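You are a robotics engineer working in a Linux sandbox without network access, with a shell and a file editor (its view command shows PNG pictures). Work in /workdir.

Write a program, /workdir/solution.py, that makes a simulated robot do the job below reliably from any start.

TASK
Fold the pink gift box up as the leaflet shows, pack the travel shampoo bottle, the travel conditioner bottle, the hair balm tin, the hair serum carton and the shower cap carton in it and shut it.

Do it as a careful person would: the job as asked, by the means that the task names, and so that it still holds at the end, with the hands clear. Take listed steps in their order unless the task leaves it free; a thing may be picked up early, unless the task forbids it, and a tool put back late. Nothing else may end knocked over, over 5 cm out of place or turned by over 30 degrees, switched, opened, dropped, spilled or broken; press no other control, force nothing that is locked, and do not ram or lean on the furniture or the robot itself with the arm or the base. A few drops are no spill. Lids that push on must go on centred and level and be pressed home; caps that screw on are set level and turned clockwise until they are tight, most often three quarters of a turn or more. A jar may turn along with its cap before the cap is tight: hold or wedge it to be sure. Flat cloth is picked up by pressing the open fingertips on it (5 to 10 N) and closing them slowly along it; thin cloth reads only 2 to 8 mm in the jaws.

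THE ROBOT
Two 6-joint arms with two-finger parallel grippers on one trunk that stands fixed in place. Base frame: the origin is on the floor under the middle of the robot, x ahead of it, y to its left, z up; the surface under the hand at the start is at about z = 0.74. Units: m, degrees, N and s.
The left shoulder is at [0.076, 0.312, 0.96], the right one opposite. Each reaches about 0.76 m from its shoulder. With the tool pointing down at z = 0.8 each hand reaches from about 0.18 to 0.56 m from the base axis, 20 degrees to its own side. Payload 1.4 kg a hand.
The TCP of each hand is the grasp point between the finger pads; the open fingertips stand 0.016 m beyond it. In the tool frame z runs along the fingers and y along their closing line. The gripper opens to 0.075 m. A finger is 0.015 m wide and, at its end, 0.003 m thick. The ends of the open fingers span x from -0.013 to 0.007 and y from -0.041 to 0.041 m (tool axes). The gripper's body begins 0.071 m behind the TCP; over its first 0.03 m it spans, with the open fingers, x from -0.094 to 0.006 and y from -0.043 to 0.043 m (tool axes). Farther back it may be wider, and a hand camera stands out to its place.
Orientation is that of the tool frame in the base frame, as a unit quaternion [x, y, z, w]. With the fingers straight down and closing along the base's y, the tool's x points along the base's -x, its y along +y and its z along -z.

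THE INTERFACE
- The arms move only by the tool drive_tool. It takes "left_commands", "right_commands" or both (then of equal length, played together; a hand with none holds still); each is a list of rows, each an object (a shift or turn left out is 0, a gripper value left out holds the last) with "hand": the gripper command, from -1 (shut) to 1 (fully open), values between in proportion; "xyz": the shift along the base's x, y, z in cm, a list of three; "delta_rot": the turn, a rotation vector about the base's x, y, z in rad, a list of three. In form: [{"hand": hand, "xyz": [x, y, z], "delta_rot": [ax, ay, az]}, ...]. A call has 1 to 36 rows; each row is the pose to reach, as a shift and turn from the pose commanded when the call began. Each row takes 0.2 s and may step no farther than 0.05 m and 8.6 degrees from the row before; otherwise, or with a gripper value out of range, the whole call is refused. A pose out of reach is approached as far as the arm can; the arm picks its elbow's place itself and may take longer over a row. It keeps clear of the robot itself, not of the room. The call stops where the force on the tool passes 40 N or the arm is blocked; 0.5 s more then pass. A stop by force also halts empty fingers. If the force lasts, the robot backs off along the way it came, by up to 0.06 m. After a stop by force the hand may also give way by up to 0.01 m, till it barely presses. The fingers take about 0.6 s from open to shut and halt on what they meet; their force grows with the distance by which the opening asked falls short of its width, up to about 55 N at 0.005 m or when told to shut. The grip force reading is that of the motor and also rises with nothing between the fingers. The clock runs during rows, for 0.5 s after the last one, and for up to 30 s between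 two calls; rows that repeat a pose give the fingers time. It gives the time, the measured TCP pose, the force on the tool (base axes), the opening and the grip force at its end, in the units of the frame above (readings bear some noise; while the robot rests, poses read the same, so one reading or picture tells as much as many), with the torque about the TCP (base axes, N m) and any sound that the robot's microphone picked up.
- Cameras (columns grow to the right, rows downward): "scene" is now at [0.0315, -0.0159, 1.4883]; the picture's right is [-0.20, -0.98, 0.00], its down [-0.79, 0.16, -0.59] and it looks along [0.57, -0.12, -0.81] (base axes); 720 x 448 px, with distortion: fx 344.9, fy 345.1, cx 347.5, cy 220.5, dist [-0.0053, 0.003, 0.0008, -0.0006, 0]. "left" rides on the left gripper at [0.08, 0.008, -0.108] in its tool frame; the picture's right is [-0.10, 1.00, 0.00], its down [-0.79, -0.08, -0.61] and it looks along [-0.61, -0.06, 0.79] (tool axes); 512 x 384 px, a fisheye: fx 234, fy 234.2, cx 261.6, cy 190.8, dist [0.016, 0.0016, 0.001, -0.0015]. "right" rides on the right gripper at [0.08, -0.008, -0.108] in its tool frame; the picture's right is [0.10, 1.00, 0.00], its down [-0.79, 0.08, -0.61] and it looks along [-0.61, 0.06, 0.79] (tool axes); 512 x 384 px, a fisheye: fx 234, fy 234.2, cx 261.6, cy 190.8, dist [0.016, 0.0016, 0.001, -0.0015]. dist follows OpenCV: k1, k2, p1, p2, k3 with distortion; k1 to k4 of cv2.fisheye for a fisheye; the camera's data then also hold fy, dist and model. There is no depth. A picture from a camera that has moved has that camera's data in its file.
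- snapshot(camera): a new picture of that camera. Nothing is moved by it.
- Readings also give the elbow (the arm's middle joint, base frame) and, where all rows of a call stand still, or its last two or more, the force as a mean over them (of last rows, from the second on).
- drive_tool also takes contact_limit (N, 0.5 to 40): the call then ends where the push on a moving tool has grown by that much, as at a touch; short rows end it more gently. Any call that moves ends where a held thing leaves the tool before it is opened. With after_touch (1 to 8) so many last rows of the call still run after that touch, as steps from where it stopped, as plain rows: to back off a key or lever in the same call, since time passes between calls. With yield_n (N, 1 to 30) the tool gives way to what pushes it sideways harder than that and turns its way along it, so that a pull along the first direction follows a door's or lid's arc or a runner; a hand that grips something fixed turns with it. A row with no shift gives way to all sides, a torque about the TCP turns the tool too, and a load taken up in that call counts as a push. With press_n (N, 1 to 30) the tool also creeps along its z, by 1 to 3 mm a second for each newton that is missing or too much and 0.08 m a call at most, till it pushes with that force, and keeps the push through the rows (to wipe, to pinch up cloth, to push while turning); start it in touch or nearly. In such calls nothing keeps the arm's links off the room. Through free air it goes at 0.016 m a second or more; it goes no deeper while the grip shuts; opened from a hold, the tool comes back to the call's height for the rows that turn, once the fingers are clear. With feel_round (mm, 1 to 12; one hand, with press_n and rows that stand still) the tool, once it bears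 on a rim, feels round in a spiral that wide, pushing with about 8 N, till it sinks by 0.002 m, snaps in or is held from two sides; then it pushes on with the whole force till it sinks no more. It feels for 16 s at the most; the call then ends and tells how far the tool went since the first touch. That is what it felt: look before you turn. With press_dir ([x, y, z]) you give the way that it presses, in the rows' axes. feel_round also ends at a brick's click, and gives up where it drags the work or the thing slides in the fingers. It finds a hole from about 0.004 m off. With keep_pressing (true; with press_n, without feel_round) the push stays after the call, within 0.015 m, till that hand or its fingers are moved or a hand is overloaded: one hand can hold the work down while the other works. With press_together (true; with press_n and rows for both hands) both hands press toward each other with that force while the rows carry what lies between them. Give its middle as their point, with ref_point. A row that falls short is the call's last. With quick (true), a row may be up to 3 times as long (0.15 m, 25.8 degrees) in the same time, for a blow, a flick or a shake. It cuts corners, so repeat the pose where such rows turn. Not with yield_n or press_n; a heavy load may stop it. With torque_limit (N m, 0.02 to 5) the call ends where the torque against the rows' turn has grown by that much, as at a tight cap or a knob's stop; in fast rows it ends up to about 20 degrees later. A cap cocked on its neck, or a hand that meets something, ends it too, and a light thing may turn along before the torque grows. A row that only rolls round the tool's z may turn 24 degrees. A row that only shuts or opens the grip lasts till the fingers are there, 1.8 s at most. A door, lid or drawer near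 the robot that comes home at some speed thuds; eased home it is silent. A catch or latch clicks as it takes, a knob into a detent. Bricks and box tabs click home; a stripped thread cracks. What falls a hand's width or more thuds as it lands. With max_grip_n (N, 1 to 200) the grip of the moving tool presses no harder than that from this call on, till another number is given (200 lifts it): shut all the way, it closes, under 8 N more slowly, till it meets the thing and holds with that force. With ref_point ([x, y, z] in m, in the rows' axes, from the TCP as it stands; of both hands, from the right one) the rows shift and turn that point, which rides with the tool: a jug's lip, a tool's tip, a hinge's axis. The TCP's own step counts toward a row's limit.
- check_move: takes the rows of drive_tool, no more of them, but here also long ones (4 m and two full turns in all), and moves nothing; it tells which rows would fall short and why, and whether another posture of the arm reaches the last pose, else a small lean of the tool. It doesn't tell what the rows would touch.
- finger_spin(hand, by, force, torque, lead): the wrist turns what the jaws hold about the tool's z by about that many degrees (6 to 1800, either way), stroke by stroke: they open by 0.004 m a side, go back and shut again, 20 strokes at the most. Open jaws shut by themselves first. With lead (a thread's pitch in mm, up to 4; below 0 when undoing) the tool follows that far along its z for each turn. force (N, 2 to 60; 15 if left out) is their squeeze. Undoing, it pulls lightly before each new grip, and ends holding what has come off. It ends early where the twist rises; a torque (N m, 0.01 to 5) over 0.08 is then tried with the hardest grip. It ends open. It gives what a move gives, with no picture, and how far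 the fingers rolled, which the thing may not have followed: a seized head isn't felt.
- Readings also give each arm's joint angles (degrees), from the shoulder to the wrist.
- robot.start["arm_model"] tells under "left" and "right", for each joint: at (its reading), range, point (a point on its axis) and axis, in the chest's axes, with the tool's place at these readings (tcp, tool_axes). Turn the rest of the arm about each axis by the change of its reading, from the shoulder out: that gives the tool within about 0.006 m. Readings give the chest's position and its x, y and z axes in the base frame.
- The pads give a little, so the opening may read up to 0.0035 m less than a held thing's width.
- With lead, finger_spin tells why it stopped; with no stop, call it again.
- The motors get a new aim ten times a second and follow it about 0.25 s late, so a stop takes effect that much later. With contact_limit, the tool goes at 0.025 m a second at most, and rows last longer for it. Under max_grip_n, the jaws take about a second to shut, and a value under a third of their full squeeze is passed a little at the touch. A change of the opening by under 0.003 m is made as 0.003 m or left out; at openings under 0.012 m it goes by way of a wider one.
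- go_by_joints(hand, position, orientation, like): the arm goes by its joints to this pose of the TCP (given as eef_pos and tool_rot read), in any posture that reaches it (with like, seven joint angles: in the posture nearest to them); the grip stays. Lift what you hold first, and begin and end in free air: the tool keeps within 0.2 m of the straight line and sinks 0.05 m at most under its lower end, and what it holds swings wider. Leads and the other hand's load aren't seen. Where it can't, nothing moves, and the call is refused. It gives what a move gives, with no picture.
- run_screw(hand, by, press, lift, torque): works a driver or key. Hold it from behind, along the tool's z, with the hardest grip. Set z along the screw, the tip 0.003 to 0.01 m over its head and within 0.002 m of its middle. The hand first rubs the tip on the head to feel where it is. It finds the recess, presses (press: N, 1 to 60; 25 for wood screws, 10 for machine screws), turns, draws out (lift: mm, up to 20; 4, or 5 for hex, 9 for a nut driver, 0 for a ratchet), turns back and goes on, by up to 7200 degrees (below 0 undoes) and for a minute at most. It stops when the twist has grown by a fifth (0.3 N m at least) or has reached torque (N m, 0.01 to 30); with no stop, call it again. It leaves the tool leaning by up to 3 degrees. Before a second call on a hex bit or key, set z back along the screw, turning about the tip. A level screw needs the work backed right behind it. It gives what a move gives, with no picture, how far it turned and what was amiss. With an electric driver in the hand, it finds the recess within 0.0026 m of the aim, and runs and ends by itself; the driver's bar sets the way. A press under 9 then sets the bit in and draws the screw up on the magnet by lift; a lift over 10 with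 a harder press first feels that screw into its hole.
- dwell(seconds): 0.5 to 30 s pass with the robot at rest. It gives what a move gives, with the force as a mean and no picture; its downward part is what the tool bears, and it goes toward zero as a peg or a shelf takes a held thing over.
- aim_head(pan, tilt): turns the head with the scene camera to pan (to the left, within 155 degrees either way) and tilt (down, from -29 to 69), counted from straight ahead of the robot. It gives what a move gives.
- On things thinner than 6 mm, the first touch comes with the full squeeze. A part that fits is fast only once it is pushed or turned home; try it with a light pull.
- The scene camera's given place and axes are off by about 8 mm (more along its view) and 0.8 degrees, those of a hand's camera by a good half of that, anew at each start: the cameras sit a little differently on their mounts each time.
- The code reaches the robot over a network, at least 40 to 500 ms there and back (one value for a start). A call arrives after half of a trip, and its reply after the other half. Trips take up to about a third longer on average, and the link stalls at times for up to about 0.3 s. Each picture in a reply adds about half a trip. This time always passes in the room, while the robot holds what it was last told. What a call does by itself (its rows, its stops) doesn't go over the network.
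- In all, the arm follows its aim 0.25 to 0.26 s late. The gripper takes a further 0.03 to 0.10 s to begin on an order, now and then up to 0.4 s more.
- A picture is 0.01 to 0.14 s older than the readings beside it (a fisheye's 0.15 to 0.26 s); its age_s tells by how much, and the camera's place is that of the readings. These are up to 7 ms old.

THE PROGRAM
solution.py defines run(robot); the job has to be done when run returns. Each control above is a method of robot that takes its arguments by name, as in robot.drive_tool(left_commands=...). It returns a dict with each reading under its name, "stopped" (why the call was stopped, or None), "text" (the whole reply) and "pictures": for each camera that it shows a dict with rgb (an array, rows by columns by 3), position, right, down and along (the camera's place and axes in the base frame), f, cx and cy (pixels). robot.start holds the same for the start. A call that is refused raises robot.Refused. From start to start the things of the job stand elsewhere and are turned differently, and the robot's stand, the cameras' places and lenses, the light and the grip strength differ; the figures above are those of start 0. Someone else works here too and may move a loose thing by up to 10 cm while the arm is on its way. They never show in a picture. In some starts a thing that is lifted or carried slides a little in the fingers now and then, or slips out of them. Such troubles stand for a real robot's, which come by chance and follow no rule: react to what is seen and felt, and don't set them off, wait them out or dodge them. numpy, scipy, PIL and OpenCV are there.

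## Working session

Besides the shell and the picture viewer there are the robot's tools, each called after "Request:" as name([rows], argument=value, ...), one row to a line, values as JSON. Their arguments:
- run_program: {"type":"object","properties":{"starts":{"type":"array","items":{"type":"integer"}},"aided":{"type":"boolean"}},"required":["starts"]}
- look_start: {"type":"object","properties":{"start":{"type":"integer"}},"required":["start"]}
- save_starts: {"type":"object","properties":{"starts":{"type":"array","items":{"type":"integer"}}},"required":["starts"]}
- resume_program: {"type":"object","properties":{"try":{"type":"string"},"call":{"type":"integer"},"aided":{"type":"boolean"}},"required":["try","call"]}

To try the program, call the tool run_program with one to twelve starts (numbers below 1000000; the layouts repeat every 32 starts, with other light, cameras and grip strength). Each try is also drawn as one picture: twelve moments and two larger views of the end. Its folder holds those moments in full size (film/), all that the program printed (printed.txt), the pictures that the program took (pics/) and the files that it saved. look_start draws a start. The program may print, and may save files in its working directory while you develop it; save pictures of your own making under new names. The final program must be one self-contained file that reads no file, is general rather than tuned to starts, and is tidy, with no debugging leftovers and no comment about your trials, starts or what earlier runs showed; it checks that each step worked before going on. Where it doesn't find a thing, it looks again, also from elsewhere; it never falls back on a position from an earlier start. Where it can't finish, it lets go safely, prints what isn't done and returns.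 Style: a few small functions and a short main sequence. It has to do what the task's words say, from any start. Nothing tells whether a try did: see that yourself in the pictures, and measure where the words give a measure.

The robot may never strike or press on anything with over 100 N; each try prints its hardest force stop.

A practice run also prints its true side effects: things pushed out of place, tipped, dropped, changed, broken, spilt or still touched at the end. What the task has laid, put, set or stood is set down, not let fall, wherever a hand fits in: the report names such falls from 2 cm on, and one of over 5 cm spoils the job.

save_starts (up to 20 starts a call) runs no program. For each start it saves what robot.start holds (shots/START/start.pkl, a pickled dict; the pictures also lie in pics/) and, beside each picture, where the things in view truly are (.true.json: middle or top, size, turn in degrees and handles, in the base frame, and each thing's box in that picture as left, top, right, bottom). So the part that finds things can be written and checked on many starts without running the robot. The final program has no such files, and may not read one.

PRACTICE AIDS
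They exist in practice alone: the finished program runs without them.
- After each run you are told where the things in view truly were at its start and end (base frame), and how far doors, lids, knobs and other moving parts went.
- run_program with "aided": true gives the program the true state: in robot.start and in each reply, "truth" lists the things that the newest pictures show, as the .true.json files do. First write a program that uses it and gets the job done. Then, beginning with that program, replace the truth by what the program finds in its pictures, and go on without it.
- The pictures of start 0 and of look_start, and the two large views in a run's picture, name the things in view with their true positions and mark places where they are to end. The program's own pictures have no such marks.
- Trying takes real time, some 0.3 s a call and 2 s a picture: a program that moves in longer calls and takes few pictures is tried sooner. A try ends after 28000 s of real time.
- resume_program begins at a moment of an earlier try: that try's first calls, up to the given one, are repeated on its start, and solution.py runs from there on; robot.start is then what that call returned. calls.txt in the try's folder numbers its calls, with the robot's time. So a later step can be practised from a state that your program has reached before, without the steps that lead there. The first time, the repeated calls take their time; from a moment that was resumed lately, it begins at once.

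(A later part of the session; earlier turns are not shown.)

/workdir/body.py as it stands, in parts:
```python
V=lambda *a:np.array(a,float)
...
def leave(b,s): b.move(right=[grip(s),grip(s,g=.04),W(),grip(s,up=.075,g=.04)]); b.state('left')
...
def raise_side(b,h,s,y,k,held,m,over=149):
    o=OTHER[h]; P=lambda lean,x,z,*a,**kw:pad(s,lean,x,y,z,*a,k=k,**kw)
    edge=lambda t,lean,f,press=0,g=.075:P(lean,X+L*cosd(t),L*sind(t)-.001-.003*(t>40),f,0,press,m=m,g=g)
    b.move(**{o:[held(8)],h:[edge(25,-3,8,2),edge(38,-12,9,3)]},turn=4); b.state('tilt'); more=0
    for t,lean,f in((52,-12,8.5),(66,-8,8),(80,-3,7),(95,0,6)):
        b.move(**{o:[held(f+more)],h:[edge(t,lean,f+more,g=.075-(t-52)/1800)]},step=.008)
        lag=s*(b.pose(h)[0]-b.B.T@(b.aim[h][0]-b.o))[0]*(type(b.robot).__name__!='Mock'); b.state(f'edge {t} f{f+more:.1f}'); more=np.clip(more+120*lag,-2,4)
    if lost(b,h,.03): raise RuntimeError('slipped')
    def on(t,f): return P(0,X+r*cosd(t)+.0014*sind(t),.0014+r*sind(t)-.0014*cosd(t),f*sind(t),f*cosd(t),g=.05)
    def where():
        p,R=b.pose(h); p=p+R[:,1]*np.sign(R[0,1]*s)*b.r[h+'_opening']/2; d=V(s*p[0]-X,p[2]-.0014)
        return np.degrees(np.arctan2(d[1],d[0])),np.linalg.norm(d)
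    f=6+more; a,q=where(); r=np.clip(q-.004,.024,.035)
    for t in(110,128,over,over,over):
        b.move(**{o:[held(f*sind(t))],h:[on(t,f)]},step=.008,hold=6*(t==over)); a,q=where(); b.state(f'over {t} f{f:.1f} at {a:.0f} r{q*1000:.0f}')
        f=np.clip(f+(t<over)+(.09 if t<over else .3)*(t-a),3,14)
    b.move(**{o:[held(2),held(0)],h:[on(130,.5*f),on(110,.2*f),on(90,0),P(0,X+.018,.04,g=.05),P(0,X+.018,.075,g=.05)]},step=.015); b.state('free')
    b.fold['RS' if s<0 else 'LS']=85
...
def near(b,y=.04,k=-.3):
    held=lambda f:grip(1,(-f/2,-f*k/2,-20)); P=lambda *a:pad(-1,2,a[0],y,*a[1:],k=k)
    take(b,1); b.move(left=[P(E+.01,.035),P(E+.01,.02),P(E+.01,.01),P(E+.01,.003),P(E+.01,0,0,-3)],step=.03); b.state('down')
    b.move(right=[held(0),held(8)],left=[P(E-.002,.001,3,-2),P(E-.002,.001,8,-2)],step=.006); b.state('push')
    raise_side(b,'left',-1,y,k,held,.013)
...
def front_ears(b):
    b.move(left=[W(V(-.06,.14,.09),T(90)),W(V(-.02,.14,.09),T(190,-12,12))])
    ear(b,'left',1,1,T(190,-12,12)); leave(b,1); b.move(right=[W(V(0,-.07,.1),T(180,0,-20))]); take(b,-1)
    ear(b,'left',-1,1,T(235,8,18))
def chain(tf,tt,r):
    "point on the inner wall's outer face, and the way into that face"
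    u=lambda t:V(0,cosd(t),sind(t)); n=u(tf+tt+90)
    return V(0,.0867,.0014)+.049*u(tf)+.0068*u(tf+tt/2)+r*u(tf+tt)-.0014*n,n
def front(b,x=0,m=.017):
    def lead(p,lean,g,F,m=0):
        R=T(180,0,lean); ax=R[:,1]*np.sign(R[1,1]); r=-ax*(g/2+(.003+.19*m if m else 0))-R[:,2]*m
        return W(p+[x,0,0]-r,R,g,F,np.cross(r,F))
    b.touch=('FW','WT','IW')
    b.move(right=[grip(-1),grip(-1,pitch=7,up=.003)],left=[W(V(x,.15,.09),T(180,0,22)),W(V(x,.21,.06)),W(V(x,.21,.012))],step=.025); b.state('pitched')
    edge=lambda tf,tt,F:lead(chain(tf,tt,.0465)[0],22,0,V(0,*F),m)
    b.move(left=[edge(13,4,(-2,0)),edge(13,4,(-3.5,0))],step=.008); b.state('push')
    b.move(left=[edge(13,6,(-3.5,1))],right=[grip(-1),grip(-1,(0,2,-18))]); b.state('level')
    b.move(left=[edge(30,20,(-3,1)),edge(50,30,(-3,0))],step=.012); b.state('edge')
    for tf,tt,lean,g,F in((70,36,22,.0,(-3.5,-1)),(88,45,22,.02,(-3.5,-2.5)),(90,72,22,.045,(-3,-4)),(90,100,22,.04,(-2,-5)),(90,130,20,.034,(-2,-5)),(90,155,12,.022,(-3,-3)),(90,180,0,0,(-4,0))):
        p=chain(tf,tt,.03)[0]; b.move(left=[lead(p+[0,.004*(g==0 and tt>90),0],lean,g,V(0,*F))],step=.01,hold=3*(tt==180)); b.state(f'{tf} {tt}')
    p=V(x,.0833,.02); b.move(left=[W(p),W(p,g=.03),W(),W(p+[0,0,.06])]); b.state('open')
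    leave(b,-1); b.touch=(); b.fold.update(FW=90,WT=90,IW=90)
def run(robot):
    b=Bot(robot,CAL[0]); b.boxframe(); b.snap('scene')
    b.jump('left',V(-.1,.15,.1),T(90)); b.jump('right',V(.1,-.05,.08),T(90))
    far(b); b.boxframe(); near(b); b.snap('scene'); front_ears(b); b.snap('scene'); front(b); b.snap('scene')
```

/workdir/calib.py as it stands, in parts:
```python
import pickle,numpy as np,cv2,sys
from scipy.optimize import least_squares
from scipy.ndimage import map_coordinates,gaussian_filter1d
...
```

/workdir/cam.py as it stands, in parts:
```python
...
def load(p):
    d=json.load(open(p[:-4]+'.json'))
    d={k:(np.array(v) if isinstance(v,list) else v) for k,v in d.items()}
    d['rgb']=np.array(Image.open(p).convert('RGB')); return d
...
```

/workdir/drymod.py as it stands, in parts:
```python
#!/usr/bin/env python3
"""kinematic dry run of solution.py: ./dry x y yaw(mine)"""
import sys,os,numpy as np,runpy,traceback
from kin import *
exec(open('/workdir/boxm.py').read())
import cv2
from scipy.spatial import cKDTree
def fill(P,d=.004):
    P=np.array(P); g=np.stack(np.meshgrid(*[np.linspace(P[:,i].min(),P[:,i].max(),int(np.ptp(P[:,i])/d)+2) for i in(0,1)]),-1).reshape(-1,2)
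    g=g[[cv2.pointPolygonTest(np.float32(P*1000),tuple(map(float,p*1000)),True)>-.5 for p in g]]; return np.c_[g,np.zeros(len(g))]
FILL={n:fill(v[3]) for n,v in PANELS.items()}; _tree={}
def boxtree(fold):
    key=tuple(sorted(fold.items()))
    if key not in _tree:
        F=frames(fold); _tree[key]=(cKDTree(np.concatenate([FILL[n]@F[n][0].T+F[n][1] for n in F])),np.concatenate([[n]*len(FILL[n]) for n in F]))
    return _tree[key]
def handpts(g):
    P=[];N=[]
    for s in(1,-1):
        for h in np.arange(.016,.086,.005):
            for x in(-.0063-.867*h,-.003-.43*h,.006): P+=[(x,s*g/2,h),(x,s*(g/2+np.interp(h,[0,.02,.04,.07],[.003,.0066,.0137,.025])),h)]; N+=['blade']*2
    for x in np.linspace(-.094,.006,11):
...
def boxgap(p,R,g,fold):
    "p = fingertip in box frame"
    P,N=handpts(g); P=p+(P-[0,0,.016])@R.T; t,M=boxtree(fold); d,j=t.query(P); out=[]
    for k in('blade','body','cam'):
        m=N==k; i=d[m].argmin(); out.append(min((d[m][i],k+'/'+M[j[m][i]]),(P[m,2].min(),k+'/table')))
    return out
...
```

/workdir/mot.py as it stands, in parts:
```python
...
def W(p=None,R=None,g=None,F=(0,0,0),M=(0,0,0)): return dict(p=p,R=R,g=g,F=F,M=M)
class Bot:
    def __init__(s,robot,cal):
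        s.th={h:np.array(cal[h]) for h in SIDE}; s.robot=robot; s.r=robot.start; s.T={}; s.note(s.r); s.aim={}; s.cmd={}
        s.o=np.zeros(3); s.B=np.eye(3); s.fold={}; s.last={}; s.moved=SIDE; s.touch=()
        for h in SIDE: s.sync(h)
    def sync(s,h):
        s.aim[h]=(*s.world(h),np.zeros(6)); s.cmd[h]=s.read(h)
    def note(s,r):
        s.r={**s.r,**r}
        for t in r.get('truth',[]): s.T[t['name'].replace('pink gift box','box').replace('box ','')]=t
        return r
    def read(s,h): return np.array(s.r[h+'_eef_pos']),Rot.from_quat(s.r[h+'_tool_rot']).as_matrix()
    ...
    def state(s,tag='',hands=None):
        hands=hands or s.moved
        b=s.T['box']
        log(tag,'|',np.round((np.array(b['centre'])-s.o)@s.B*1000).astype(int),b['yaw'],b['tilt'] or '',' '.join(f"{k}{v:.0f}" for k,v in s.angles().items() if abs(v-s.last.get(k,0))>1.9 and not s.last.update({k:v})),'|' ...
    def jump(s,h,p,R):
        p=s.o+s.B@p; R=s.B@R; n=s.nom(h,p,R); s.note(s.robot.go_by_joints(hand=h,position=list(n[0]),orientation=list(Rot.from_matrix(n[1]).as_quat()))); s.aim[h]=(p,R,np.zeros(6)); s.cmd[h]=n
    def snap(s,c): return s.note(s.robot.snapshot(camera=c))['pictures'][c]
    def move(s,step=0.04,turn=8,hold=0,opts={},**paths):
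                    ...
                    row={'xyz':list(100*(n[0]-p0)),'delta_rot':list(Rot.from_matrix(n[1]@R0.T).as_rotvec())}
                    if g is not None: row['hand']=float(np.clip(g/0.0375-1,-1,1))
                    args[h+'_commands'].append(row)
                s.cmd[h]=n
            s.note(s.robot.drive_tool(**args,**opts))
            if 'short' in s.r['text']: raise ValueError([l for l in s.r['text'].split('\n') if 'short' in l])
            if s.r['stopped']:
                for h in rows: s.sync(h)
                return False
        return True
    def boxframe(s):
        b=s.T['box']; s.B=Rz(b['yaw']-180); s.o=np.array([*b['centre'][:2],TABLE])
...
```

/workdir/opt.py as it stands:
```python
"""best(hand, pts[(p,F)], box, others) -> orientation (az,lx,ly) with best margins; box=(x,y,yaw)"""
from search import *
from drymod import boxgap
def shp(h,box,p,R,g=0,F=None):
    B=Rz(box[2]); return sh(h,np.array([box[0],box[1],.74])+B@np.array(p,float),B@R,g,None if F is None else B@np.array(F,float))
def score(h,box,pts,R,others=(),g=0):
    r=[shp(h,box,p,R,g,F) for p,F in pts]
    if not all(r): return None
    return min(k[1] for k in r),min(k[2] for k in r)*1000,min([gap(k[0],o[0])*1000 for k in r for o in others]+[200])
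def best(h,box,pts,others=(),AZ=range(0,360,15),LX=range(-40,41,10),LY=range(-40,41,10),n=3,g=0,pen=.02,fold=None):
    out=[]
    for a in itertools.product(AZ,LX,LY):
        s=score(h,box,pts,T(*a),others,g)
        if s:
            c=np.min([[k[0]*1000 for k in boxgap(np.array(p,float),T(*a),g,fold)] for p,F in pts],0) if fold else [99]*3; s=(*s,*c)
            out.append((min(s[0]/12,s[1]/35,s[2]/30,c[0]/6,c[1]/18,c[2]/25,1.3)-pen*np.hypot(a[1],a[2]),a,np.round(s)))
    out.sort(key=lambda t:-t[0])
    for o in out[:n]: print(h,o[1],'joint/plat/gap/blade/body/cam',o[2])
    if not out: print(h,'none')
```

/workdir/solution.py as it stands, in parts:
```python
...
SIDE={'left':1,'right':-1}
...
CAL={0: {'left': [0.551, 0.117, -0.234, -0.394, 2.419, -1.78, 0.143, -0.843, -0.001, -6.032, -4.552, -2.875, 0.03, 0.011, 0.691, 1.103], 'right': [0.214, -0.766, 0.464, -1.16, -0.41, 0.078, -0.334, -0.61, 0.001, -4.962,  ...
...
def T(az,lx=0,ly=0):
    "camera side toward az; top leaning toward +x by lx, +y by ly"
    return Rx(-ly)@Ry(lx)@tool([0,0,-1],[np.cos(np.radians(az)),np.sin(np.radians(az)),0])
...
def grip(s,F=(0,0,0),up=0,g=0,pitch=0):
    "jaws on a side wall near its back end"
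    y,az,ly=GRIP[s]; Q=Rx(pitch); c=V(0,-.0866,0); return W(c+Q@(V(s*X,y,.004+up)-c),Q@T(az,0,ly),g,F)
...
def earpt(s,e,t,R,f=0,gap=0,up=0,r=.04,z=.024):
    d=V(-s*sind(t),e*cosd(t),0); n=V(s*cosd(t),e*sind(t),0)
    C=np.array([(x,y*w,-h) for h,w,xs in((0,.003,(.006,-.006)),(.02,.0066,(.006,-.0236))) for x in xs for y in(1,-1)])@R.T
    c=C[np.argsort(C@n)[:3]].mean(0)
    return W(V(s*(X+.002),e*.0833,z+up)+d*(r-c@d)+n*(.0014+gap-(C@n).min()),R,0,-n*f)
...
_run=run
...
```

Request:
resume_program(try="018_start0", call=7, aided=true)

```text
start 0: the program ran to its end; ended at 84 s after 40 calls; force stops 0; side effects: care box left side is still touched; care box left back ear is still touched; picture: runs/046_start0/film.png
truly, at the start (base frame, m): pink gift box middle [0.461, -0.174, 0.741], turned 164.0 degrees; travel shampoo bottle middle [0.52, 0.21, 0.75], turned -56.0 degrees; pink gift box inside top [0.461, -0.176, 0.743], turned 164.0 degrees; travel conditioner bottle middle [0.324, 0.156, 0.75], turned 165.0 degrees; hair balm tin middle [0.475, 0.343, 0.75], turned 72.0 degrees; hair serum carton middle [0.641, 0.108, 0.75], turned 29.0 degrees; shower cap carton middle [0.51, 0.11, 0.749], turned -103.0 degrees; pink gift box right side middle [0.35, -0.141, 0.741], turned to 0.0 degrees (shut 90.0, open 0.0); pink gift box right front ear middle [0.381, -0.034, 0.741], turned to -0.0 degrees (shut 90.0, open 0.0); pink gift box right back ear middle [0.319, -0.248, 0.741], turned to 0.0 degrees (shut 90.0, open 0.0); pink gift box front wall middle [0.492, -0.067, 0.741], turned to -0.0 degrees (shut 90.0, open 0.0); pink gift box wall top middle [0.5, -0.04, 0.741], turned to -0.0 degrees (shut 90.0, open 0.0); pink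 gift box inner wall middle [0.508, -0.014, 0.741], turned to 0.0 degrees (shut 90.0, open 0.0); pink gift box back wall middle [0.43, -0.281, 0.741], turned to -0.0 degrees (shut 90.0, open 0.0); pink gift box right lid wing middle [0.298, -0.356, 0.741], turned to 0.0 degrees (shut 90.0, open 0.0); pink gift box left side middle [0.573, -0.207, 0.741], turned to 0.0 degrees (shut 90.0, open 0.0)
truly, at the end (base frame, m): pink gift box middle [0.393, -0.113, 0.741], turned 174.0 degrees; travel shampoo bottle middle [0.52, 0.21, 0.75], turned -56.0 degrees; pink gift box inside top [0.392, -0.115, 0.743], turned 174.0 degrees; travel conditioner bottle middle [0.324, 0.156, 0.75], turned 165.0 degrees; hair balm tin middle [0.475, 0.343, 0.75], turned 72.0 degrees; hair serum carton middle [0.641, 0.108, 0.75], turned 29.0 degrees; shower cap carton middle [0.51, 0.11, 0.749], turned -103.0 degrees; pink gift box left back ear middle [0.472, -0.234, 0.766], turned to -0.4 degrees (shut 90.0, open 0.0); pink gift box left side middle [0.484, -0.124, 0.766], turned to 88.9 degrees (shut 90.0, open 0.0); pink gift box wall top middle [0.408, 0.025, 0.742], turned to -0.1 degrees (shut 90.0, open 0.0); pink gift box right front ear middle [0.31, 0.009, 0.766], turned to -0.6 degrees (shut 90.0, open 0.0); pink gift box back wall middle [0.38, -0.224, 0.742], turned to 0.3 degrees (shut 90.0, open 0.0); pink gift box inner wall middle [0.411, 0.052, 0.742], turned to 0.1 degrees (shut 90.0, open 0.0); pink gift box front wall middle [0.405, -0.003, 0.742], turned to -0.0 degrees (shut 90.0, open 0.0); pink gift box left front ear middle [0.497, -0.012, 0.766], turned to -1.2 degrees (shut 90.0, open 0.0); pink gift box left lid wing middle [0.474, -0.344, 0.742], turned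 to 0.2 degrees (shut 90.0, open 0.0)
truly, parts that move: pink gift box right side turns from 90 (shut) to 0 (open) degrees: 0 at the start, -0.1 to 141.2 on the way, 81.2 at the end; pink gift box right front ear turns from 90 (shut) to 0 (open) degrees: -0 at the start, -10.3 to 1.3 on the way, -0.6 at the end; pink gift box right back ear turns from 90 (shut) to 0 (open) degrees: 0 at the start, -10.5 to 0.2 on the way, -0.6 at the end; pink gift box front wall turns from 90 (shut) to 0 (open) degrees: -0 at the start, -0 to 1.9 on the way, -0 at the end; pink gift box wall top turns from 90 (shut) to 0 (open) degrees: -0 at the start, -0.1 to -0 on the way, -0.1 at the end; pink gift box inner wall turns from 90 (shut) to 0 (open) degrees: 0 at the start, 0 to 0.2 on the way, 0.1 at the end; pink gift box back wall turns from 90 (shut) to 0 (open) degrees: -0 at the start, -0.1 to 12 on the way, 0.3 at the end; pink gift box right lid wing turns from 90 (shut) to 0 (open) degrees: 0 at the start, 0 to 0.3 on the way, 0.3 at the end
ValueError('out of reach left [ 0.528  -0.0065  0.814 ] None') [252, 249, 226, 217, 123, 104]
```

```bash
cd /workdir && ./show -p scene -w 420 -n 3 -c "(220,170,480,350)" -s "2:"; cat runs/046*/printed.txt
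```

```text
down | [0 0 2] 176.0 | l[ 0 3 -3] a0 F[ 0 2 -21] o0 r[-2 -1 0] a1 F[ 1 1 -2] o60 
up | [0 0 6] 175.0 3 RS3 | l[ 2 4 -3] a1 F[ 3 0 -22] o0 r[-52 5 -14] a11 F[0 0 0] o60 
again | [0 0 3] 175.0 1 RS1 | l[ 0 4 -3] a1 F[ 0 1 -22] o0 r[ 0 -2 0] a0 F[-1 0 -6] o60 
up | [-26 1 67] 176.0 44 RS43 LS6 BW12 | l[ 1 4 -3] a2 F[ 4 -1 -22] o0 r[-6 7 -2] a2 F[-6 1 -2] o60 
back | [-3 0 23] 175.0 14 RS14 LS2 BW3 | l[ 2 4 -3] a2 F[ 5 0 -22] o0 r[-9 5 3] a2 F[-4 4 -1] o60 
under | [0 0 9] 175.0 5 RS5 BW1 | l[ 0 4 -3] a1 F[ 2 0 -21] o0 r[ 2 -1 3] a1 F[2 0 0] o75 
push | [-1 0 10] 175.0 5 | l[ 2 4 -3] a2 F[ 3 -1 -21] o0 r[-7 2 0] a2 F[-7 3 0] o75 
tilt | [0 0 1] 175.0 RS-0 LS32 | l[ 2 4 -3] a2 F[ 5 -1 -22] o0 r[-6 3 3] a2 F[-9 2 -5] o75 
edge 52 f8.5 | [ 0 -1 4] 175.0 1 | l[ 2 4 -3] a2 F[ 4 -1 -22] o0 r[2 3 2] a1 F[-7 3 -2] o75 
edge 66 f8.3 | [-1 -1 7] 175.0 4 RS4 | l[ 2 4 -3] a2 F[ 5 -2 -24] o0 r[10 2 5] a2 F[-9 2 -1] o68 
edge 80 f8.5 | [-1 -1 2] 175.0 RS-0 LS91 | l[ 2 4 -3] a2 F[ 5 -1 -23] o0 r[-15 6 5] a4 F[-3 1 -3] o60 
edge 95 f5.7 | [-1 -1 2] 175.0 LS99 | l[ 1 4 -3] a2 F[ 4 0 -22] o0 r[-6 7 4] a2 F[-3 1 -2] o52 
over 110 f5.0 at 107 r33 | [-1 -1 2] 175.0 | l[ 1 4 -3] a2 F[ 2 0 -22] o0 r[-2 7 3] a2 F[-5 0 -3] o52 
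over 128 f6.2 at 123 r31 | [-1 -1 2] 175.0 LS113 | l[ 1 4 -3] a1 F[ 3 0 -21] o0 r[0 7 1] a2 F[-3 0 -4] o52 
over 149 f7.7 at 143 r30 | [-1 -1 1] 175.0 LS136 LF-2 LB-2 | l[ 1 4 -3] a1 F[ 3 0 -22] o0 r[0 6 2] a2 F[-4 1 -7] o52 
over 149 f9.4 at 146 r31 | [-1 -1 1] 175.0 LS138 LF-5 LB-5 | l[ 1 4 -3] a1 F[ 3 0 -22] o0 r[-1 7 1] a1 F[-5 0 -8] o52 
over 149 f10.4 at 147 r31 | [-1 -1 1] 175.0 | l[ 1 4 -3] a1 F[ 4 -2 -21] o0 r[-2 7 1] a1 F[-5 1 -8] o52 
free | [-1 -1 2] 175.0 LS80 LB-1 | l[ 0 4 -3] a1 F[ 1 0 -22] o0 r[-2 0 -3] a0 F[0 0 0] o51 
released | [-1 -1 2] 175.0 RS7 LF-1 | l[ 0 3 -3] a1 F[0 1 2] o0 
taken | [-2 2 1] 174.0 LS89 | r[-4 -2 -2] a1 F[ 2 0 -17] o2 
down | [-2 2 1] 174.0 | l[1 0 0] a1 F[ 0 2 -4] o75 
push | [-1 2 1] 174.0 | r[-10 -2 -4] a2 F[ -3 0 -21] o2 l[ 2 -2 -1] a1 F[ 8 -3 -1] o75 
tilt | [-1 2 1] 174.0 RS31 | r[-10 -2 -4] a2 F[ -3 0 -20] o2 l[ 1 -2 1] a1 F[10 -4 -5] o75 
edge 52 f8.5 | [0 2 2] 174.0 RS38 | r[-9 -2 -4] a2 F[ -4 1 -22] o2 l[-3 0 2] a1 F[ 8 -4 -1] o75 
edge 66 f8.3 | [0 3 1] 174.0 RS56 | r[-9 -2 -4] a2 F[ -3 1 -21] o2 l[-2 0 5] a1 F[ 5 0 -3] o68 
edge 80 f7.6 | [0 3 1] 174.0 RS99 | r[-9 -2 -4] a2 F[ -2 2 -22] o2 l[18 -7 7] a4 F[ 1 2 -2] o60 
edge 95 f4.4 | [0 3 1] 174.0 RS105 | r[-6 -2 -3] a2 F[ -1 0 -20] o2 l[ 7 -6 4] a2 F[ 3 -1 -1] o51 
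over 110 f4.0 at 108 r36 | [0 3 1] 174.0 | r[-6 -2 -3] a2 F[ 0 0 -20] o2 l[ 2 -6 4] a2 F[ 5 -1 -2] o51 
over 128 f5.2 at 128 r36 | [0 3 1] 174.0 RS124 | r[-7 -2 -3] a2 F[ -1 1 -20] o2 l[ 4 -7 3] a2 F[ 5 -3 -3] o51 
over 149 f6.2 at 139 r37 | [1 3 1] 174.0 RS136 RF-2 RB-2 | r[-5 -2 -3] a2 F[ -1 0 -22] o2 l[ 2 -7 7] a2 F[ 5 0 -6] o51 
over 149 f9.1 at 143 r37 | [1 3 1] 174.0 RS139 RF-6 RB-7 | r[-6 -2 -3] a2 F[ 0 2 -21] o2 l[ 3 -7 5] a2 F[ 5 -2 -7] o51 
over 149 f11.0 at 145 r37 | [1 3 1] 174.0 RS141 RF-10 RB-10 | r[-8 -2 -4] a2 F[ -1 0 -21] o2 l[ 4 -7 4] a2 F[ 5 -2 -8] o52 
free | [1 3 1] 174.0 RS81 RF-1 RB-1 | r[-4 -2 -2] a2 F[ 1 0 -21] o2 l[-2 1 -2] a0 F[ 2 -3 0] o51 

1 pics
ValueError('out of reach left [ 0.528  -0.0065  0.814 ] None') [252, 249, 226, 217, 123, 104]
```

```bash
cd /workdir && cat > tmp/o1.py <<'E'
import sys; sys.path.insert(0,'.')
from opt import *
import solution as S
box=(.393,-.115,-5)
def ears(h,s,e,ot,fold,AZ=range(0,360,15),box=box):
    out=[]
    for a in itertools.product(AZ,range(-30,31,10),range(-30,31,10)):
        R=T(*a); ws=[S.earpt(s,e,t,R,2) for t in(0,50,100,155)]+[S.earpt(s,e,0,R,0,.02,.04)]
        sc=score(h,box,[(w['p'],w['F']) for w in ws],R,ot)
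        if sc:
            c=np.min([[k[0]*1000 for k in boxgap(w['p'],R,0,{**fold,('R' if s<0 else 'L')+('F' if e>0 else 'B'):t+40 if t<100 else 180})] for w,t in zip(ws,(0,50,100,155))],0)
            wedge=max(0,max((R[:,0]@np.array([s*np.cos(np.radians(t)),e*np.sin(np.radians(t)),0])) for t in(100,150)))
            out.append((min(sc[0]/16,sc[1]/35,sc[2]/30,c[0]/5,1.3)-.008*np.hypot(a[1],a[2])-.2*wedge,a,np.round([*sc,*c,wedge*10])))
    out.sort(key=lambda t:-t[0]); print(h,s,e)
    for o in out[:4]: print('  ',o[1],o[2])
if __name__=='__main__':
  w=S.grip(1); ears('left',1,1,[shp('right',box,w['p'],w['R'],0,(0,0,-20))],{'LS':88,'RS':85})
E
python3 tmp/o1.py; tail -n 4 runs/046_start0/calls.txt
```

```text
left 1 1
   (225, -30, 20) [ 34. 121.  39.  12.  50.  58.   1.]
   (240, -20, 20) [ 21. 153.  35.  11.  56.  81.   0.]
   (225, -30, 30) [ 31. 117.  44.  11.  47.  60.   1.]
   (240, -20, 30) [ 19. 151.  46.   8.  39.  83.   0.]
44 77.4 s drive_tool
45 79.8 s drive_tool
46 79.8 s snapshot
47 83.7 s drive_tool
```

```bash
cd /workdir && python3 - <<'E'
s=open('mot.py').read()
s=s.replace("        for h in SIDE: s.sync(h)\n    def sync","""        for h in SIDE: s.sync(h)
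        if STATE and type(robot).__name__!='Mock': s.__dict__.update(pickle.loads(STATE))
    def keep(s):
        if type(s.robot).__name__!='Mock':
            with open('state.pkl','ab') as f: pickle.dump((s.r['time'],pickle.dumps({k:getattr(s,k) for k in('aim','cmd','o','B','fold','last')})),f)
    def sync""")
s=s.replace("s.cmd[h]=n\n    def snap","s.cmd[h]=n; s.keep()\n    def snap").replace("                return False\n        return True","                s.keep(); return False\n        s.keep(); return True")
s="import pickle\n"+s
open('mot.py','w').write(s)
open('mk','w').write('''#!/usr/bin/env python3
"""./mk [run call]: build solution.py (with the Bot's state at that call of that run)"""
import sys,pickle,glob,py_compile
st=None
if len(sys.argv)>2:
    run=glob.glob('runs/'+sys.argv[1]+'*')[0]; t=float(open(run+'/calls.txt').read().split('\\n')[int(sys.argv[2])-1].split()[1]); S=[]
    with open(run+'/state.pkl','rb') as f:
        try:
            while 1: S.append(pickle.load(f))
        except EOFError: pass
    k=[x for x in S if x[0]<=t+.06][-1]; st=k[1]; print('state at',k[0],'for',t)
src=''.join(open(f+'.py').read() for f in('kin','boxm','caldata','mot','body'))+f'STATE={st!r}\\n'+\'\'\'_run=run
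def run(robot):
    try: _run(robot)
    except Exception as e:
        import traceback; print(repr(e),[f.lineno for f in traceback.extract_tb(e.__traceback__)])
\'\'\'
open('solution.py','w').write(src); py_compile.compile('solution.py',doraise=True)
''')
s=open('body.py').read()
s=s.replace("T(190,-12,12)","T(225,-27,22)").replace("f=np.clip(f+(t<over)+","f=np.clip(f+1.7*(t<over)+").replace("hold=6*(t==over)","hold=8*(t==over)")
a=s.index("    b.jump('left',V(-.1,.15,.1)")
s=s[:a]+"    near(b); b.snap('scene'); front_ears(b); b.snap('scene'); front(b); b.snap('scene')\n"
s=s.replace("b=Bot(robot,CAL[0]); b.boxframe(); b.snap('scene')","b=Bot(robot,CAL[0]); b.snap('scene'); b.boxframe(); b.fold['LS']=85")
open('body.py','w').write(s)
E
./mk && ./dry .393 -.115 -4 2>&1 | tail; grep -n "" runs/046_start0/calls.txt | sed -n 28,33p | tr '\n' ' '; grep -c "" runs/046_start0/log.txt
```

```text
4 drive line [214, 177] gap 7 finger/cam joint 20 platform 88
5 drive line [214, 179] gap 1 finger/cam joint 20 platform 118
6 drive line [214, 179] gap 5 finger/cam joint 20 platform 120
7 drive line [214, 179] gap 12 finger/cam joint 20 platform 117
time 88 calls 43
28:28 49.1 s drive_tool 29:29 51.1 s drive_tool 30:30 53.8 s drive_tool 31:31 56.0 s drive_tool 32:32 59.7 s drive_tool 33:33 61.3 s drive_tool 33
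```

Request:
resume_program(try="046_start0", call=31, aided=true)

```text
start 0: the program ran to its end; ended at 142 s after 47 calls; force stops 0; side effects: care box inner is still touched; picture: runs/047_start0/film.png
truly, at the start (base frame, m): pink gift box middle [0.461, -0.174, 0.741], turned 164.0 degrees; travel shampoo bottle middle [0.52, 0.21, 0.75], turned -56.0 degrees; pink gift box inside top [0.461, -0.176, 0.743], turned 164.0 degrees; travel conditioner bottle middle [0.324, 0.156, 0.75], turned 165.0 degrees; hair balm tin middle [0.475, 0.343, 0.75], turned 72.0 degrees; hair serum carton middle [0.641, 0.108, 0.75], turned 29.0 degrees; shower cap carton middle [0.51, 0.11, 0.749], turned -103.0 degrees; pink gift box right side middle [0.35, -0.141, 0.741], turned to 0.0 degrees (shut 90.0, open 0.0); pink gift box right front ear middle [0.381, -0.034, 0.741], turned to -0.0 degrees (shut 90.0, open 0.0); pink gift box right back ear middle [0.319, -0.248, 0.741], turned to 0.0 degrees (shut 90.0, open 0.0); pink gift box front wall middle [0.492, -0.067, 0.741], turned to -0.0 degrees (shut 90.0, open 0.0); pink gift box wall top middle [0.5, -0.04, 0.741], turned to -0.0 degrees (shut 90.0, open 0.0); pink gift box inner wall middle [0.508, -0.014, 0.741], turned to 0.0 degrees (shut 90.0, open 0.0); pink gift box back wall middle [0.43, -0.281, 0.741], turned to -0.0 degrees (shut 90.0, open 0.0); pink gift box right lid wing middle [0.298, -0.356, 0.741], turned to 0.0 degrees (shut 90.0, open 0.0); pink gift box left side middle [0.573, -0.207, 0.741], turned to 0.0 degrees (shut 90.0, open 0.0)
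truly, at the end (base frame, m): pink gift box middle [0.392, -0.122, 0.741], turned 173.0 degrees; travel shampoo bottle middle [0.52, 0.21, 0.75], turned -56.0 degrees; pink gift box inside top [0.392, -0.124, 0.743], turned 173.0 degrees; travel conditioner bottle middle [0.324, 0.156, 0.75], turned 165.0 degrees; hair balm tin middle [0.475, 0.343, 0.75], turned 72.0 degrees; hair serum carton middle [0.641, 0.108, 0.75], turned 29.0 degrees; shower cap carton middle [0.51, 0.11, 0.749], turned -103.0 degrees; pink gift box inner wall middle [0.403, -0.042, 0.814], turned to 13.4 degrees (shut 90.0, open 0.0); pink gift box wall top middle [0.405, -0.026, 0.792], turned to 38.8 degrees (shut 90.0, open 0.0); pink gift box front wall middle [0.404, -0.03, 0.765], turned to 75.3 degrees (shut 90.0, open 0.0); pink gift box right back ear middle [0.283, -0.22, 0.766], turned to -4.3 degrees (shut 90.0, open 0.0); pink gift box right side middle [0.299, -0.11, 0.766], turned to 83.1 degrees (shut 90.0, open 0.0); pink gift box left front ear middle [0.469, -0.049, 0.771], turned to 92.2 degrees (shut 90.0, open 0.0); pink gift box right front ear middle [0.337, -0.034, 0.769], turned to 95.2 degrees (shut 90.0, open 0.0); pink gift box back wall middle [0.378, -0.233, 0.741], turned to 0.0 degrees (shut 90.0, open 0.0); pink gift box left side middle [0.487, -0.134, 0.766], turned to 80.3 degrees (shut 90.0, open 0.0)
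truly, parts that move: pink gift box right side turns from 90 (shut) to 0 (open) degrees: 0 at the start, -0.1 to 142.8 on the way, 83.1 at the end; pink gift box right front ear turns from 90 (shut) to 0 (open) degrees: -0 at the start, -18 to 168.2 on the way, 95.2 at the end; pink gift box right back ear turns from 90 (shut) to 0 (open) degrees: 0 at the start, -18 to 0.2 on the way, -4.3 at the end; pink gift box front wall turns from 90 (shut) to 0 (open) degrees: -0 at the start, -0 to 91.3 on the way, 75.3 at the end; pink gift box wall top turns from 90 (shut) to 0 (open) degrees: -0 at the start, -0.1 to 62.2 on the way, 38.8 at the end; pink gift box inner wall turns from 90 (shut) to 0 (open) degrees: 0 at the start, 0 to 26.5 on the way, 13.4 at the end; pink gift box back wall turns from 90 (shut) to 0 (open) degrees: -0 at the start, -0.1 to 12 on the way, 0 at the end; pink gift box right lid wing turns from 90 (shut) to 0 (open) degrees: 0 at the start, 0 to 1.3 on the way, 1.3 at the end
```

```bash
cd /workdir && ./show -p scene -w 420 -n 3 -c "(220,170,480,350)" -s "3:" | tail -n +11; cat runs/047*/printed.txt
```

```text
over 149 f7.3 at 140 r40 | [1 2 1] 174.0 RS137 RF-5 RB-5 | r[-5 -3 -2] a2 F[ -1 1 -21] o2 l[ 2 -9 7] a2 F[ 3 0 -6] o51 
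over 149 f9.9 at 144 r40 | [1 2 1] 174.0 RS140 RF-12 RB-12 | r[-7 -3 -3] a2 F[ -1 1 -19] o2 l[ 4 -9 5] a2 F[ 4 -1 -7] o51 
over 149 f11.4 at 147 r40 | [1 2 1] 174.0 RS143 RF-18 RB-18 | r[-7 -3 -3] a2 F[ -1 -1 -19] o2 l[ 5 -9 3] a2 F[ 5 0 -9] o51 
free | [1 2 1] 174.0 RS83 RF-4 RB-4 | r[-3 -4 -2] a2 F[ 1 -1 -20] o2 l[-2 -1 -1] a1 F[ 0 -1 1] o51 
ear 135 | [1 2 1] 174.0 LF147 | l[ 8 -4 9] a2 F[ 2 -2 0] o0 
lag -10 | [1 2 1] 174.0 LF170 | l[10 -3 11] a3 F[ 1 -1 0] o0 
lag -5 | [1 2 1] 174.0 LF161 | l[ 5 -3 8] a1 F[ 1 0 -2] o0 
lag -5 | [1 2 1] 174.0 | l[ 4 -3 7] a1 F[ 0 0 -1] o0 
ear free | [1 2 1] 174.0 LF92 | l[-1 -2 -3] a0 F[0 0 1] o0 
left | [1 2 1] 174.0 LS80 | r[3 1 0] a0 F[2 0 0] o40 
taken | [2 2 1] 174.0 RS91 | r[ 0 -4 0] a1 F[ 1 0 -15] o2 
ear 135 | [2 2 1] 174.0 RF151 | l[-5 -6 5] a1 F[ 2 -1 0] o0 
lag -8 | [2 2 1] 174.0 RF168 | l[-7 -5 3] a1 F[ 0 0 -1] o0 
lag -5 | [2 2 1] 174.0 RF166 | l[-4 -4 1] a0 F[0 0 1] o0 
lag -3 | [2 2 1] 174.0 RF163 | l[-1 -4 2] a0 F[1 0 0] o0 
ear free | [2 2 1] 174.0 RF95 | l[-2 -1 -1] a1 F[0 1 1] o0 
pitched | [ 2 2 17] 174.0 7 BW2 | r[ 1 -2 3] a1 F[0 0 0] o2 l[ 2 -3 6] a1 F[ 2 0 -2] o0 
push | [ 1 -5 14] 174.0 6 FW2 | l[ 3 -8 7] a2 F[ 0 -2 -1] o0 
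level | [ 0 -3 2] 174.0 FW13 WT7 IW6 BW0 | l[ 2 -9 7] a2 F[ 0 -2 0] o0 r[-3 -7 0] a1 F[ 1 5 -16] o2 
edge | [ 0 -3 1] 174.0 FW57 WT9 | l[ 1 -8 3] a2 F[ 0 -3 1] o0 
70 36 | [ 0 -3 1] 174.0 FW82 WT7 | l[-1 -8 3] a2 F[ 2 -2 0] o0 
88 45 | [ 0 -3 1] 174.0 RF101 FW91 WT17 IW12 | l[-1 -1 5] a1 F[ 2 -4 -2] o20 
90 72 | [ 0 -3 1] 173.0 RF108 LF98 WT44 | l[ 0 -5 6] a1 F[ 2 -3 -4] o45 
90 100 | [ 0 -3 1] 173.0 LS83 WT55 IW19 | l[ 0 -6 11] a1 F[ 1 -2 -5] o40 
90 130 | [ 0 -3 1] 173.0 RF110 WT59 | l[ 0 -6 22] a2 F[ -1 -3 -11] o35 
90 155 | [ 0 -4 1] 173.0 LS84 LF100 WT62 IW26 | l[ 1 -7 27] a3 F[ 2 -5 -10] o23 
90 180 | [ 1 -5 1] 173.0 WT59 IW16 | l[ 3 -16 35] a5 F[ 1 -5 -9] o0 
open | [ 1 -5 1] 173.0 RF95 LF92 FW76 WT39 IW13 | l[3 3 4] a0 F[ 4 -3 0] o30 
left | [ 1 -6 1] 173.0 RS83 LS80 | r[ 2 -1 0] a1 F[1 0 1] o40 

1 pics
```

```bash
cd /workdir && python3 - <<'E'
s=open('body.py').read()
a=s.index("def front(b"); 
s=s[:a]+'''def lead(p,lean,g,F,m=0):
    R=T(180,0,lean); ax=R[:,1]*np.sign(R[1,1]); r=-ax*(g/2+(.003+.19*m if m else 0))-R[:,2]*m
    return W(p-r,R,g,F,np.cross(r,F))
def front(b,m=.017):
    b.touch=('FW','WT','IW')
    b.move(right=[grip(-1),grip(-1,pitch=7,up=.003)],left=[W(V(0,.15,.09),T(180,0,22)),W(V(0,.21,.06)),W(V(0,.21,.012))],step=.025); b.state('pitched')
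    edge=lambda tf,tt,F:lead(chain(tf,tt,.0465)[0],22,0,V(0,*F),m)
    b.move(left=[edge(13,4,(-2,0)),edge(13,4,(-3,0))],step=.008); b.state('push')
    b.move(left=[edge(13,6,(-3,1))],right=[grip(-1),grip(-1,(0,2,-18))]); b.state('level')
    b.move(left=[edge(30,20,(-3,1)),edge(50,30,(-3,0))],step=.012); b.state('edge')
    b.move(left=[lead(chain(70,36,.03)[0],22,0,V(0,-3,-1))],step=.01); b.state('70')
def front2(b):
    for tf,tt,lean,g,F in((88,45,22,.04,(-2.5,-3)),(90,72,22,.06,(-1.5,-5.5)),(90,100,22,.06,(-1,-7)),(90,130,20,.044,(-1,-7)),(90,155,12,.026,(-2.5,-4)),(90,180,0,0,(-4,0))):
        p=chain(tf,tt,.03)[0]; b.move(left=[lead(p+[0,.004*(g==0 and tt>90),0],lean,g,V(0,*F))],step=.01,hold=3*(tt==180)); b.state(f'{tf} {tt}')
    b.snap('left')
    p=V(0,.0833,.02); b.move(left=[W(p),W(p,g=.03),W(),W(p+[0,0,.06])]); b.state('open')
    leave(b,-1); b.touch=(); b.fold.update(FW=90,WT=90,IW=90)
def run(robot):
    b=Bot(robot,CAL[0]); b.snap('scene')
    front2(b); b.snap('scene'); b.snap('left'); b.state()
'''
open('body.py','w').write(s)
E
tail -n 16 runs/047_start0/calls.txt | tr '\n' ';'
```

```text
63 121.6 s drive_tool;64 121.7 s snapshot;65 124.9 s drive_tool;66 126.5 s drive_tool;67 127.6 s drive_tool;68 129.8 s drive_tool;69 131.2 s drive_tool;70 132.4 s drive_tool;71 133.4 s drive_tool;72 134.4 s drive_tool;73 135.4 s drive_tool;74 136.7 s drive_tool;75 138.3 s drive_tool;76 140.3 s drive_tool;77 142.2 s drive_tool;78 142.3 s snapshot;
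```

```bash
cd /workdir && ./mk 047 69
```

```text
state at 131.2 for 131.2
```

Request:
resume_program(try="047_start0", call=69, aided=true)

```text
start 0: the program ran to its end; ended at 143 s after 12 calls; force stops 0; side effects: none; picture: runs/048_start0/film.png
truly, at the start (base frame, m): pink gift box middle [0.461, -0.174, 0.741], turned 164.0 degrees; travel shampoo bottle middle [0.52, 0.21, 0.75], turned -56.0 degrees; pink gift box inside top [0.461, -0.176, 0.743], turned 164.0 degrees; travel conditioner bottle middle [0.324, 0.156, 0.75], turned 165.0 degrees; hair balm tin middle [0.475, 0.343, 0.75], turned 72.0 degrees; hair serum carton middle [0.641, 0.108, 0.75], turned 29.0 degrees; shower cap carton middle [0.51, 0.11, 0.749], turned -103.0 degrees; pink gift box right side middle [0.35, -0.141, 0.741], turned to 0.0 degrees (shut 90.0, open 0.0); pink gift box right front ear middle [0.381, -0.034, 0.741], turned to -0.0 degrees (shut 90.0, open 0.0); pink gift box right back ear middle [0.319, -0.248, 0.741], turned to 0.0 degrees (shut 90.0, open 0.0); pink gift box front wall middle [0.492, -0.067, 0.741], turned to -0.0 degrees (shut 90.0, open 0.0); pink gift box wall top middle [0.5, -0.04, 0.741], turned to -0.0 degrees (shut 90.0, open 0.0); pink gift box inner wall middle [0.508, -0.014, 0.741], turned to 0.0 degrees (shut 90.0, open 0.0); pink gift box back wall middle [0.43, -0.281, 0.741], turned to -0.0 degrees (shut 90.0, open 0.0); pink gift box right lid wing middle [0.298, -0.356, 0.741], turned to 0.0 degrees (shut 90.0, open 0.0); pink gift box left side middle [0.573, -0.207, 0.741], turned to 0.0 degrees (shut 90.0, open 0.0)
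truly, at the end (base frame, m): pink gift box middle [0.401, -0.118, 0.742], turned 173.0 degrees; travel shampoo bottle middle [0.52, 0.21, 0.75], turned -56.0 degrees; pink gift box inside top [0.401, -0.12, 0.743], turned 173.0 degrees; travel conditioner bottle middle [0.324, 0.156, 0.75], turned 165.0 degrees; hair balm tin middle [0.475, 0.343, 0.75], turned 72.0 degrees; hair serum carton middle [0.641, 0.108, 0.75], turned 29.0 degrees; shower cap carton middle [0.51, 0.11, 0.749], turned -103.0 degrees; pink gift box inner wall middle [0.413, -0.018, 0.803], turned to 30.9 degrees (shut 90.0, open 0.0); pink gift box wall top middle [0.415, -0.001, 0.782], turned to 53.3 degrees (shut 90.0, open 0.0); pink gift box front wall middle [0.413, -0.016, 0.76], turned to 49.4 degrees (shut 90.0, open 0.0); pink gift box right front ear middle [0.346, -0.027, 0.769], turned to 89.5 degrees (shut 90.0, open 0.0); pink gift box left front ear middle [0.477, -0.042, 0.771], turned to 88.4 degrees (shut 90.0, open 0.0); pink gift box right back ear middle [0.293, -0.217, 0.766], turned to -4.3 degrees (shut 90.0, open 0.0); pink gift box right side middle [0.307, -0.107, 0.766], turned to 83.1 degrees (shut 90.0, open 0.0); pink gift box back wall middle [0.389, -0.228, 0.742], turned to -0.0 degrees (shut 90.0, open 0.0); pink gift box left side middle [0.496, -0.129, 0.766], turned to 80.2 degrees (shut 90.0, open 0.0)
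truly, parts that move: pink gift box right side turns from 90 (shut) to 0 (open) degrees: 0 at the start, 0 to 142.8 on the way, 83.1 at the end; pink gift box right front ear turns from 90 (shut) to 0 (open) degrees: -0 at the start, -18 to 168.2 on the way, 89.5 at the end; pink gift box right back ear turns from 90 (shut) to 0 (open) degrees: 0 at the start, -18 to 0.2 on the way, -4.3 at the end; pink gift box front wall turns from 90 (shut) to 0 (open) degrees: -0 at the start, -0 to 91.1 on the way, 49.4 at the end; pink gift box wall top turns from 90 (shut) to 0 (open) degrees: -0 at the start, -0.1 to 97 on the way, 53.3 at the end; pink gift box inner wall turns from 90 (shut) to 0 (open) degrees: 0 at the start, 0 to 62.3 on the way, 30.9 at the end; pink gift box back wall turns from 90 (shut) to 0 (open) degrees: -0 at the start, -0.1 to 2.5 on the way, -0 at the end; pink gift box right lid wing turns from 90 (shut) to 0 (open) degrees: 0 at the start, 0 to 1.3 on the way, 1.3 at the end
```

```bash
cd /workdir && ./show -w 500 -n 3 -s "-3:"; cat runs/048*/printed.txt
```

```text
usage: show [-h] [-r R] [-c C] [-w W] [-n N] [-p P] [-q] [-s S] [-x X]
show: error: argument -s: expected one argument
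```

```bash
cd /workdir && ./show -w 500 -n 3 -s=-3:; cat runs/048*/printed.txt
```

```text
88 45 | [ 0 -3 1] 174.0 RF98 FW91 WT14 IW12 | l[-1 2 4] a0 F[ 1 -3 -4] o40 
90 72 | [ 0 -3 1] 173.0 RF104 LF97 WT43 | l[0 0 4] a1 F[ 1 -1 -6] o60 
90 100 | [ 0 -3 1] 173.0 LS86 RF100 WT69 IW18 | l[ 1 -3 2] a1 F[-1 1 -5] o60 
90 130 | [ 0 -3 1] 173.0 LS91 WT91 | l[ 1 -6 6] a2 F[ 2 0 -6] o44 
90 155 | [ 1 -3 2] 173.0 RF90 LF90 FW88 WT97 IW36 | l[0 0 0] a0 F[ 0 -1 0] o26 stopped in row 2 (left hand): the held thing left the tool; the commanded pose is now the measured one 
90 180 | [ 3 -8 2] 173.0 IW62 | l[ 3 -12 12] a4 F[ 0 -3 -3] o15 
open | [ 1 -4 2] 173.0 LS80 FW59 WT59 IW33 | l[-1 0 -6] a1 F[ 1 -1 1] o30 
left | [ 9 -1 2] 173.0 RS83 FW49 WT53 IW31 | r[20 6 16] a3 F[1 0 1] o40 
 | [ 9 -1 2] 173.0 | r[20 6 16] a3 F[1 0 1] o40 

3 pics
```

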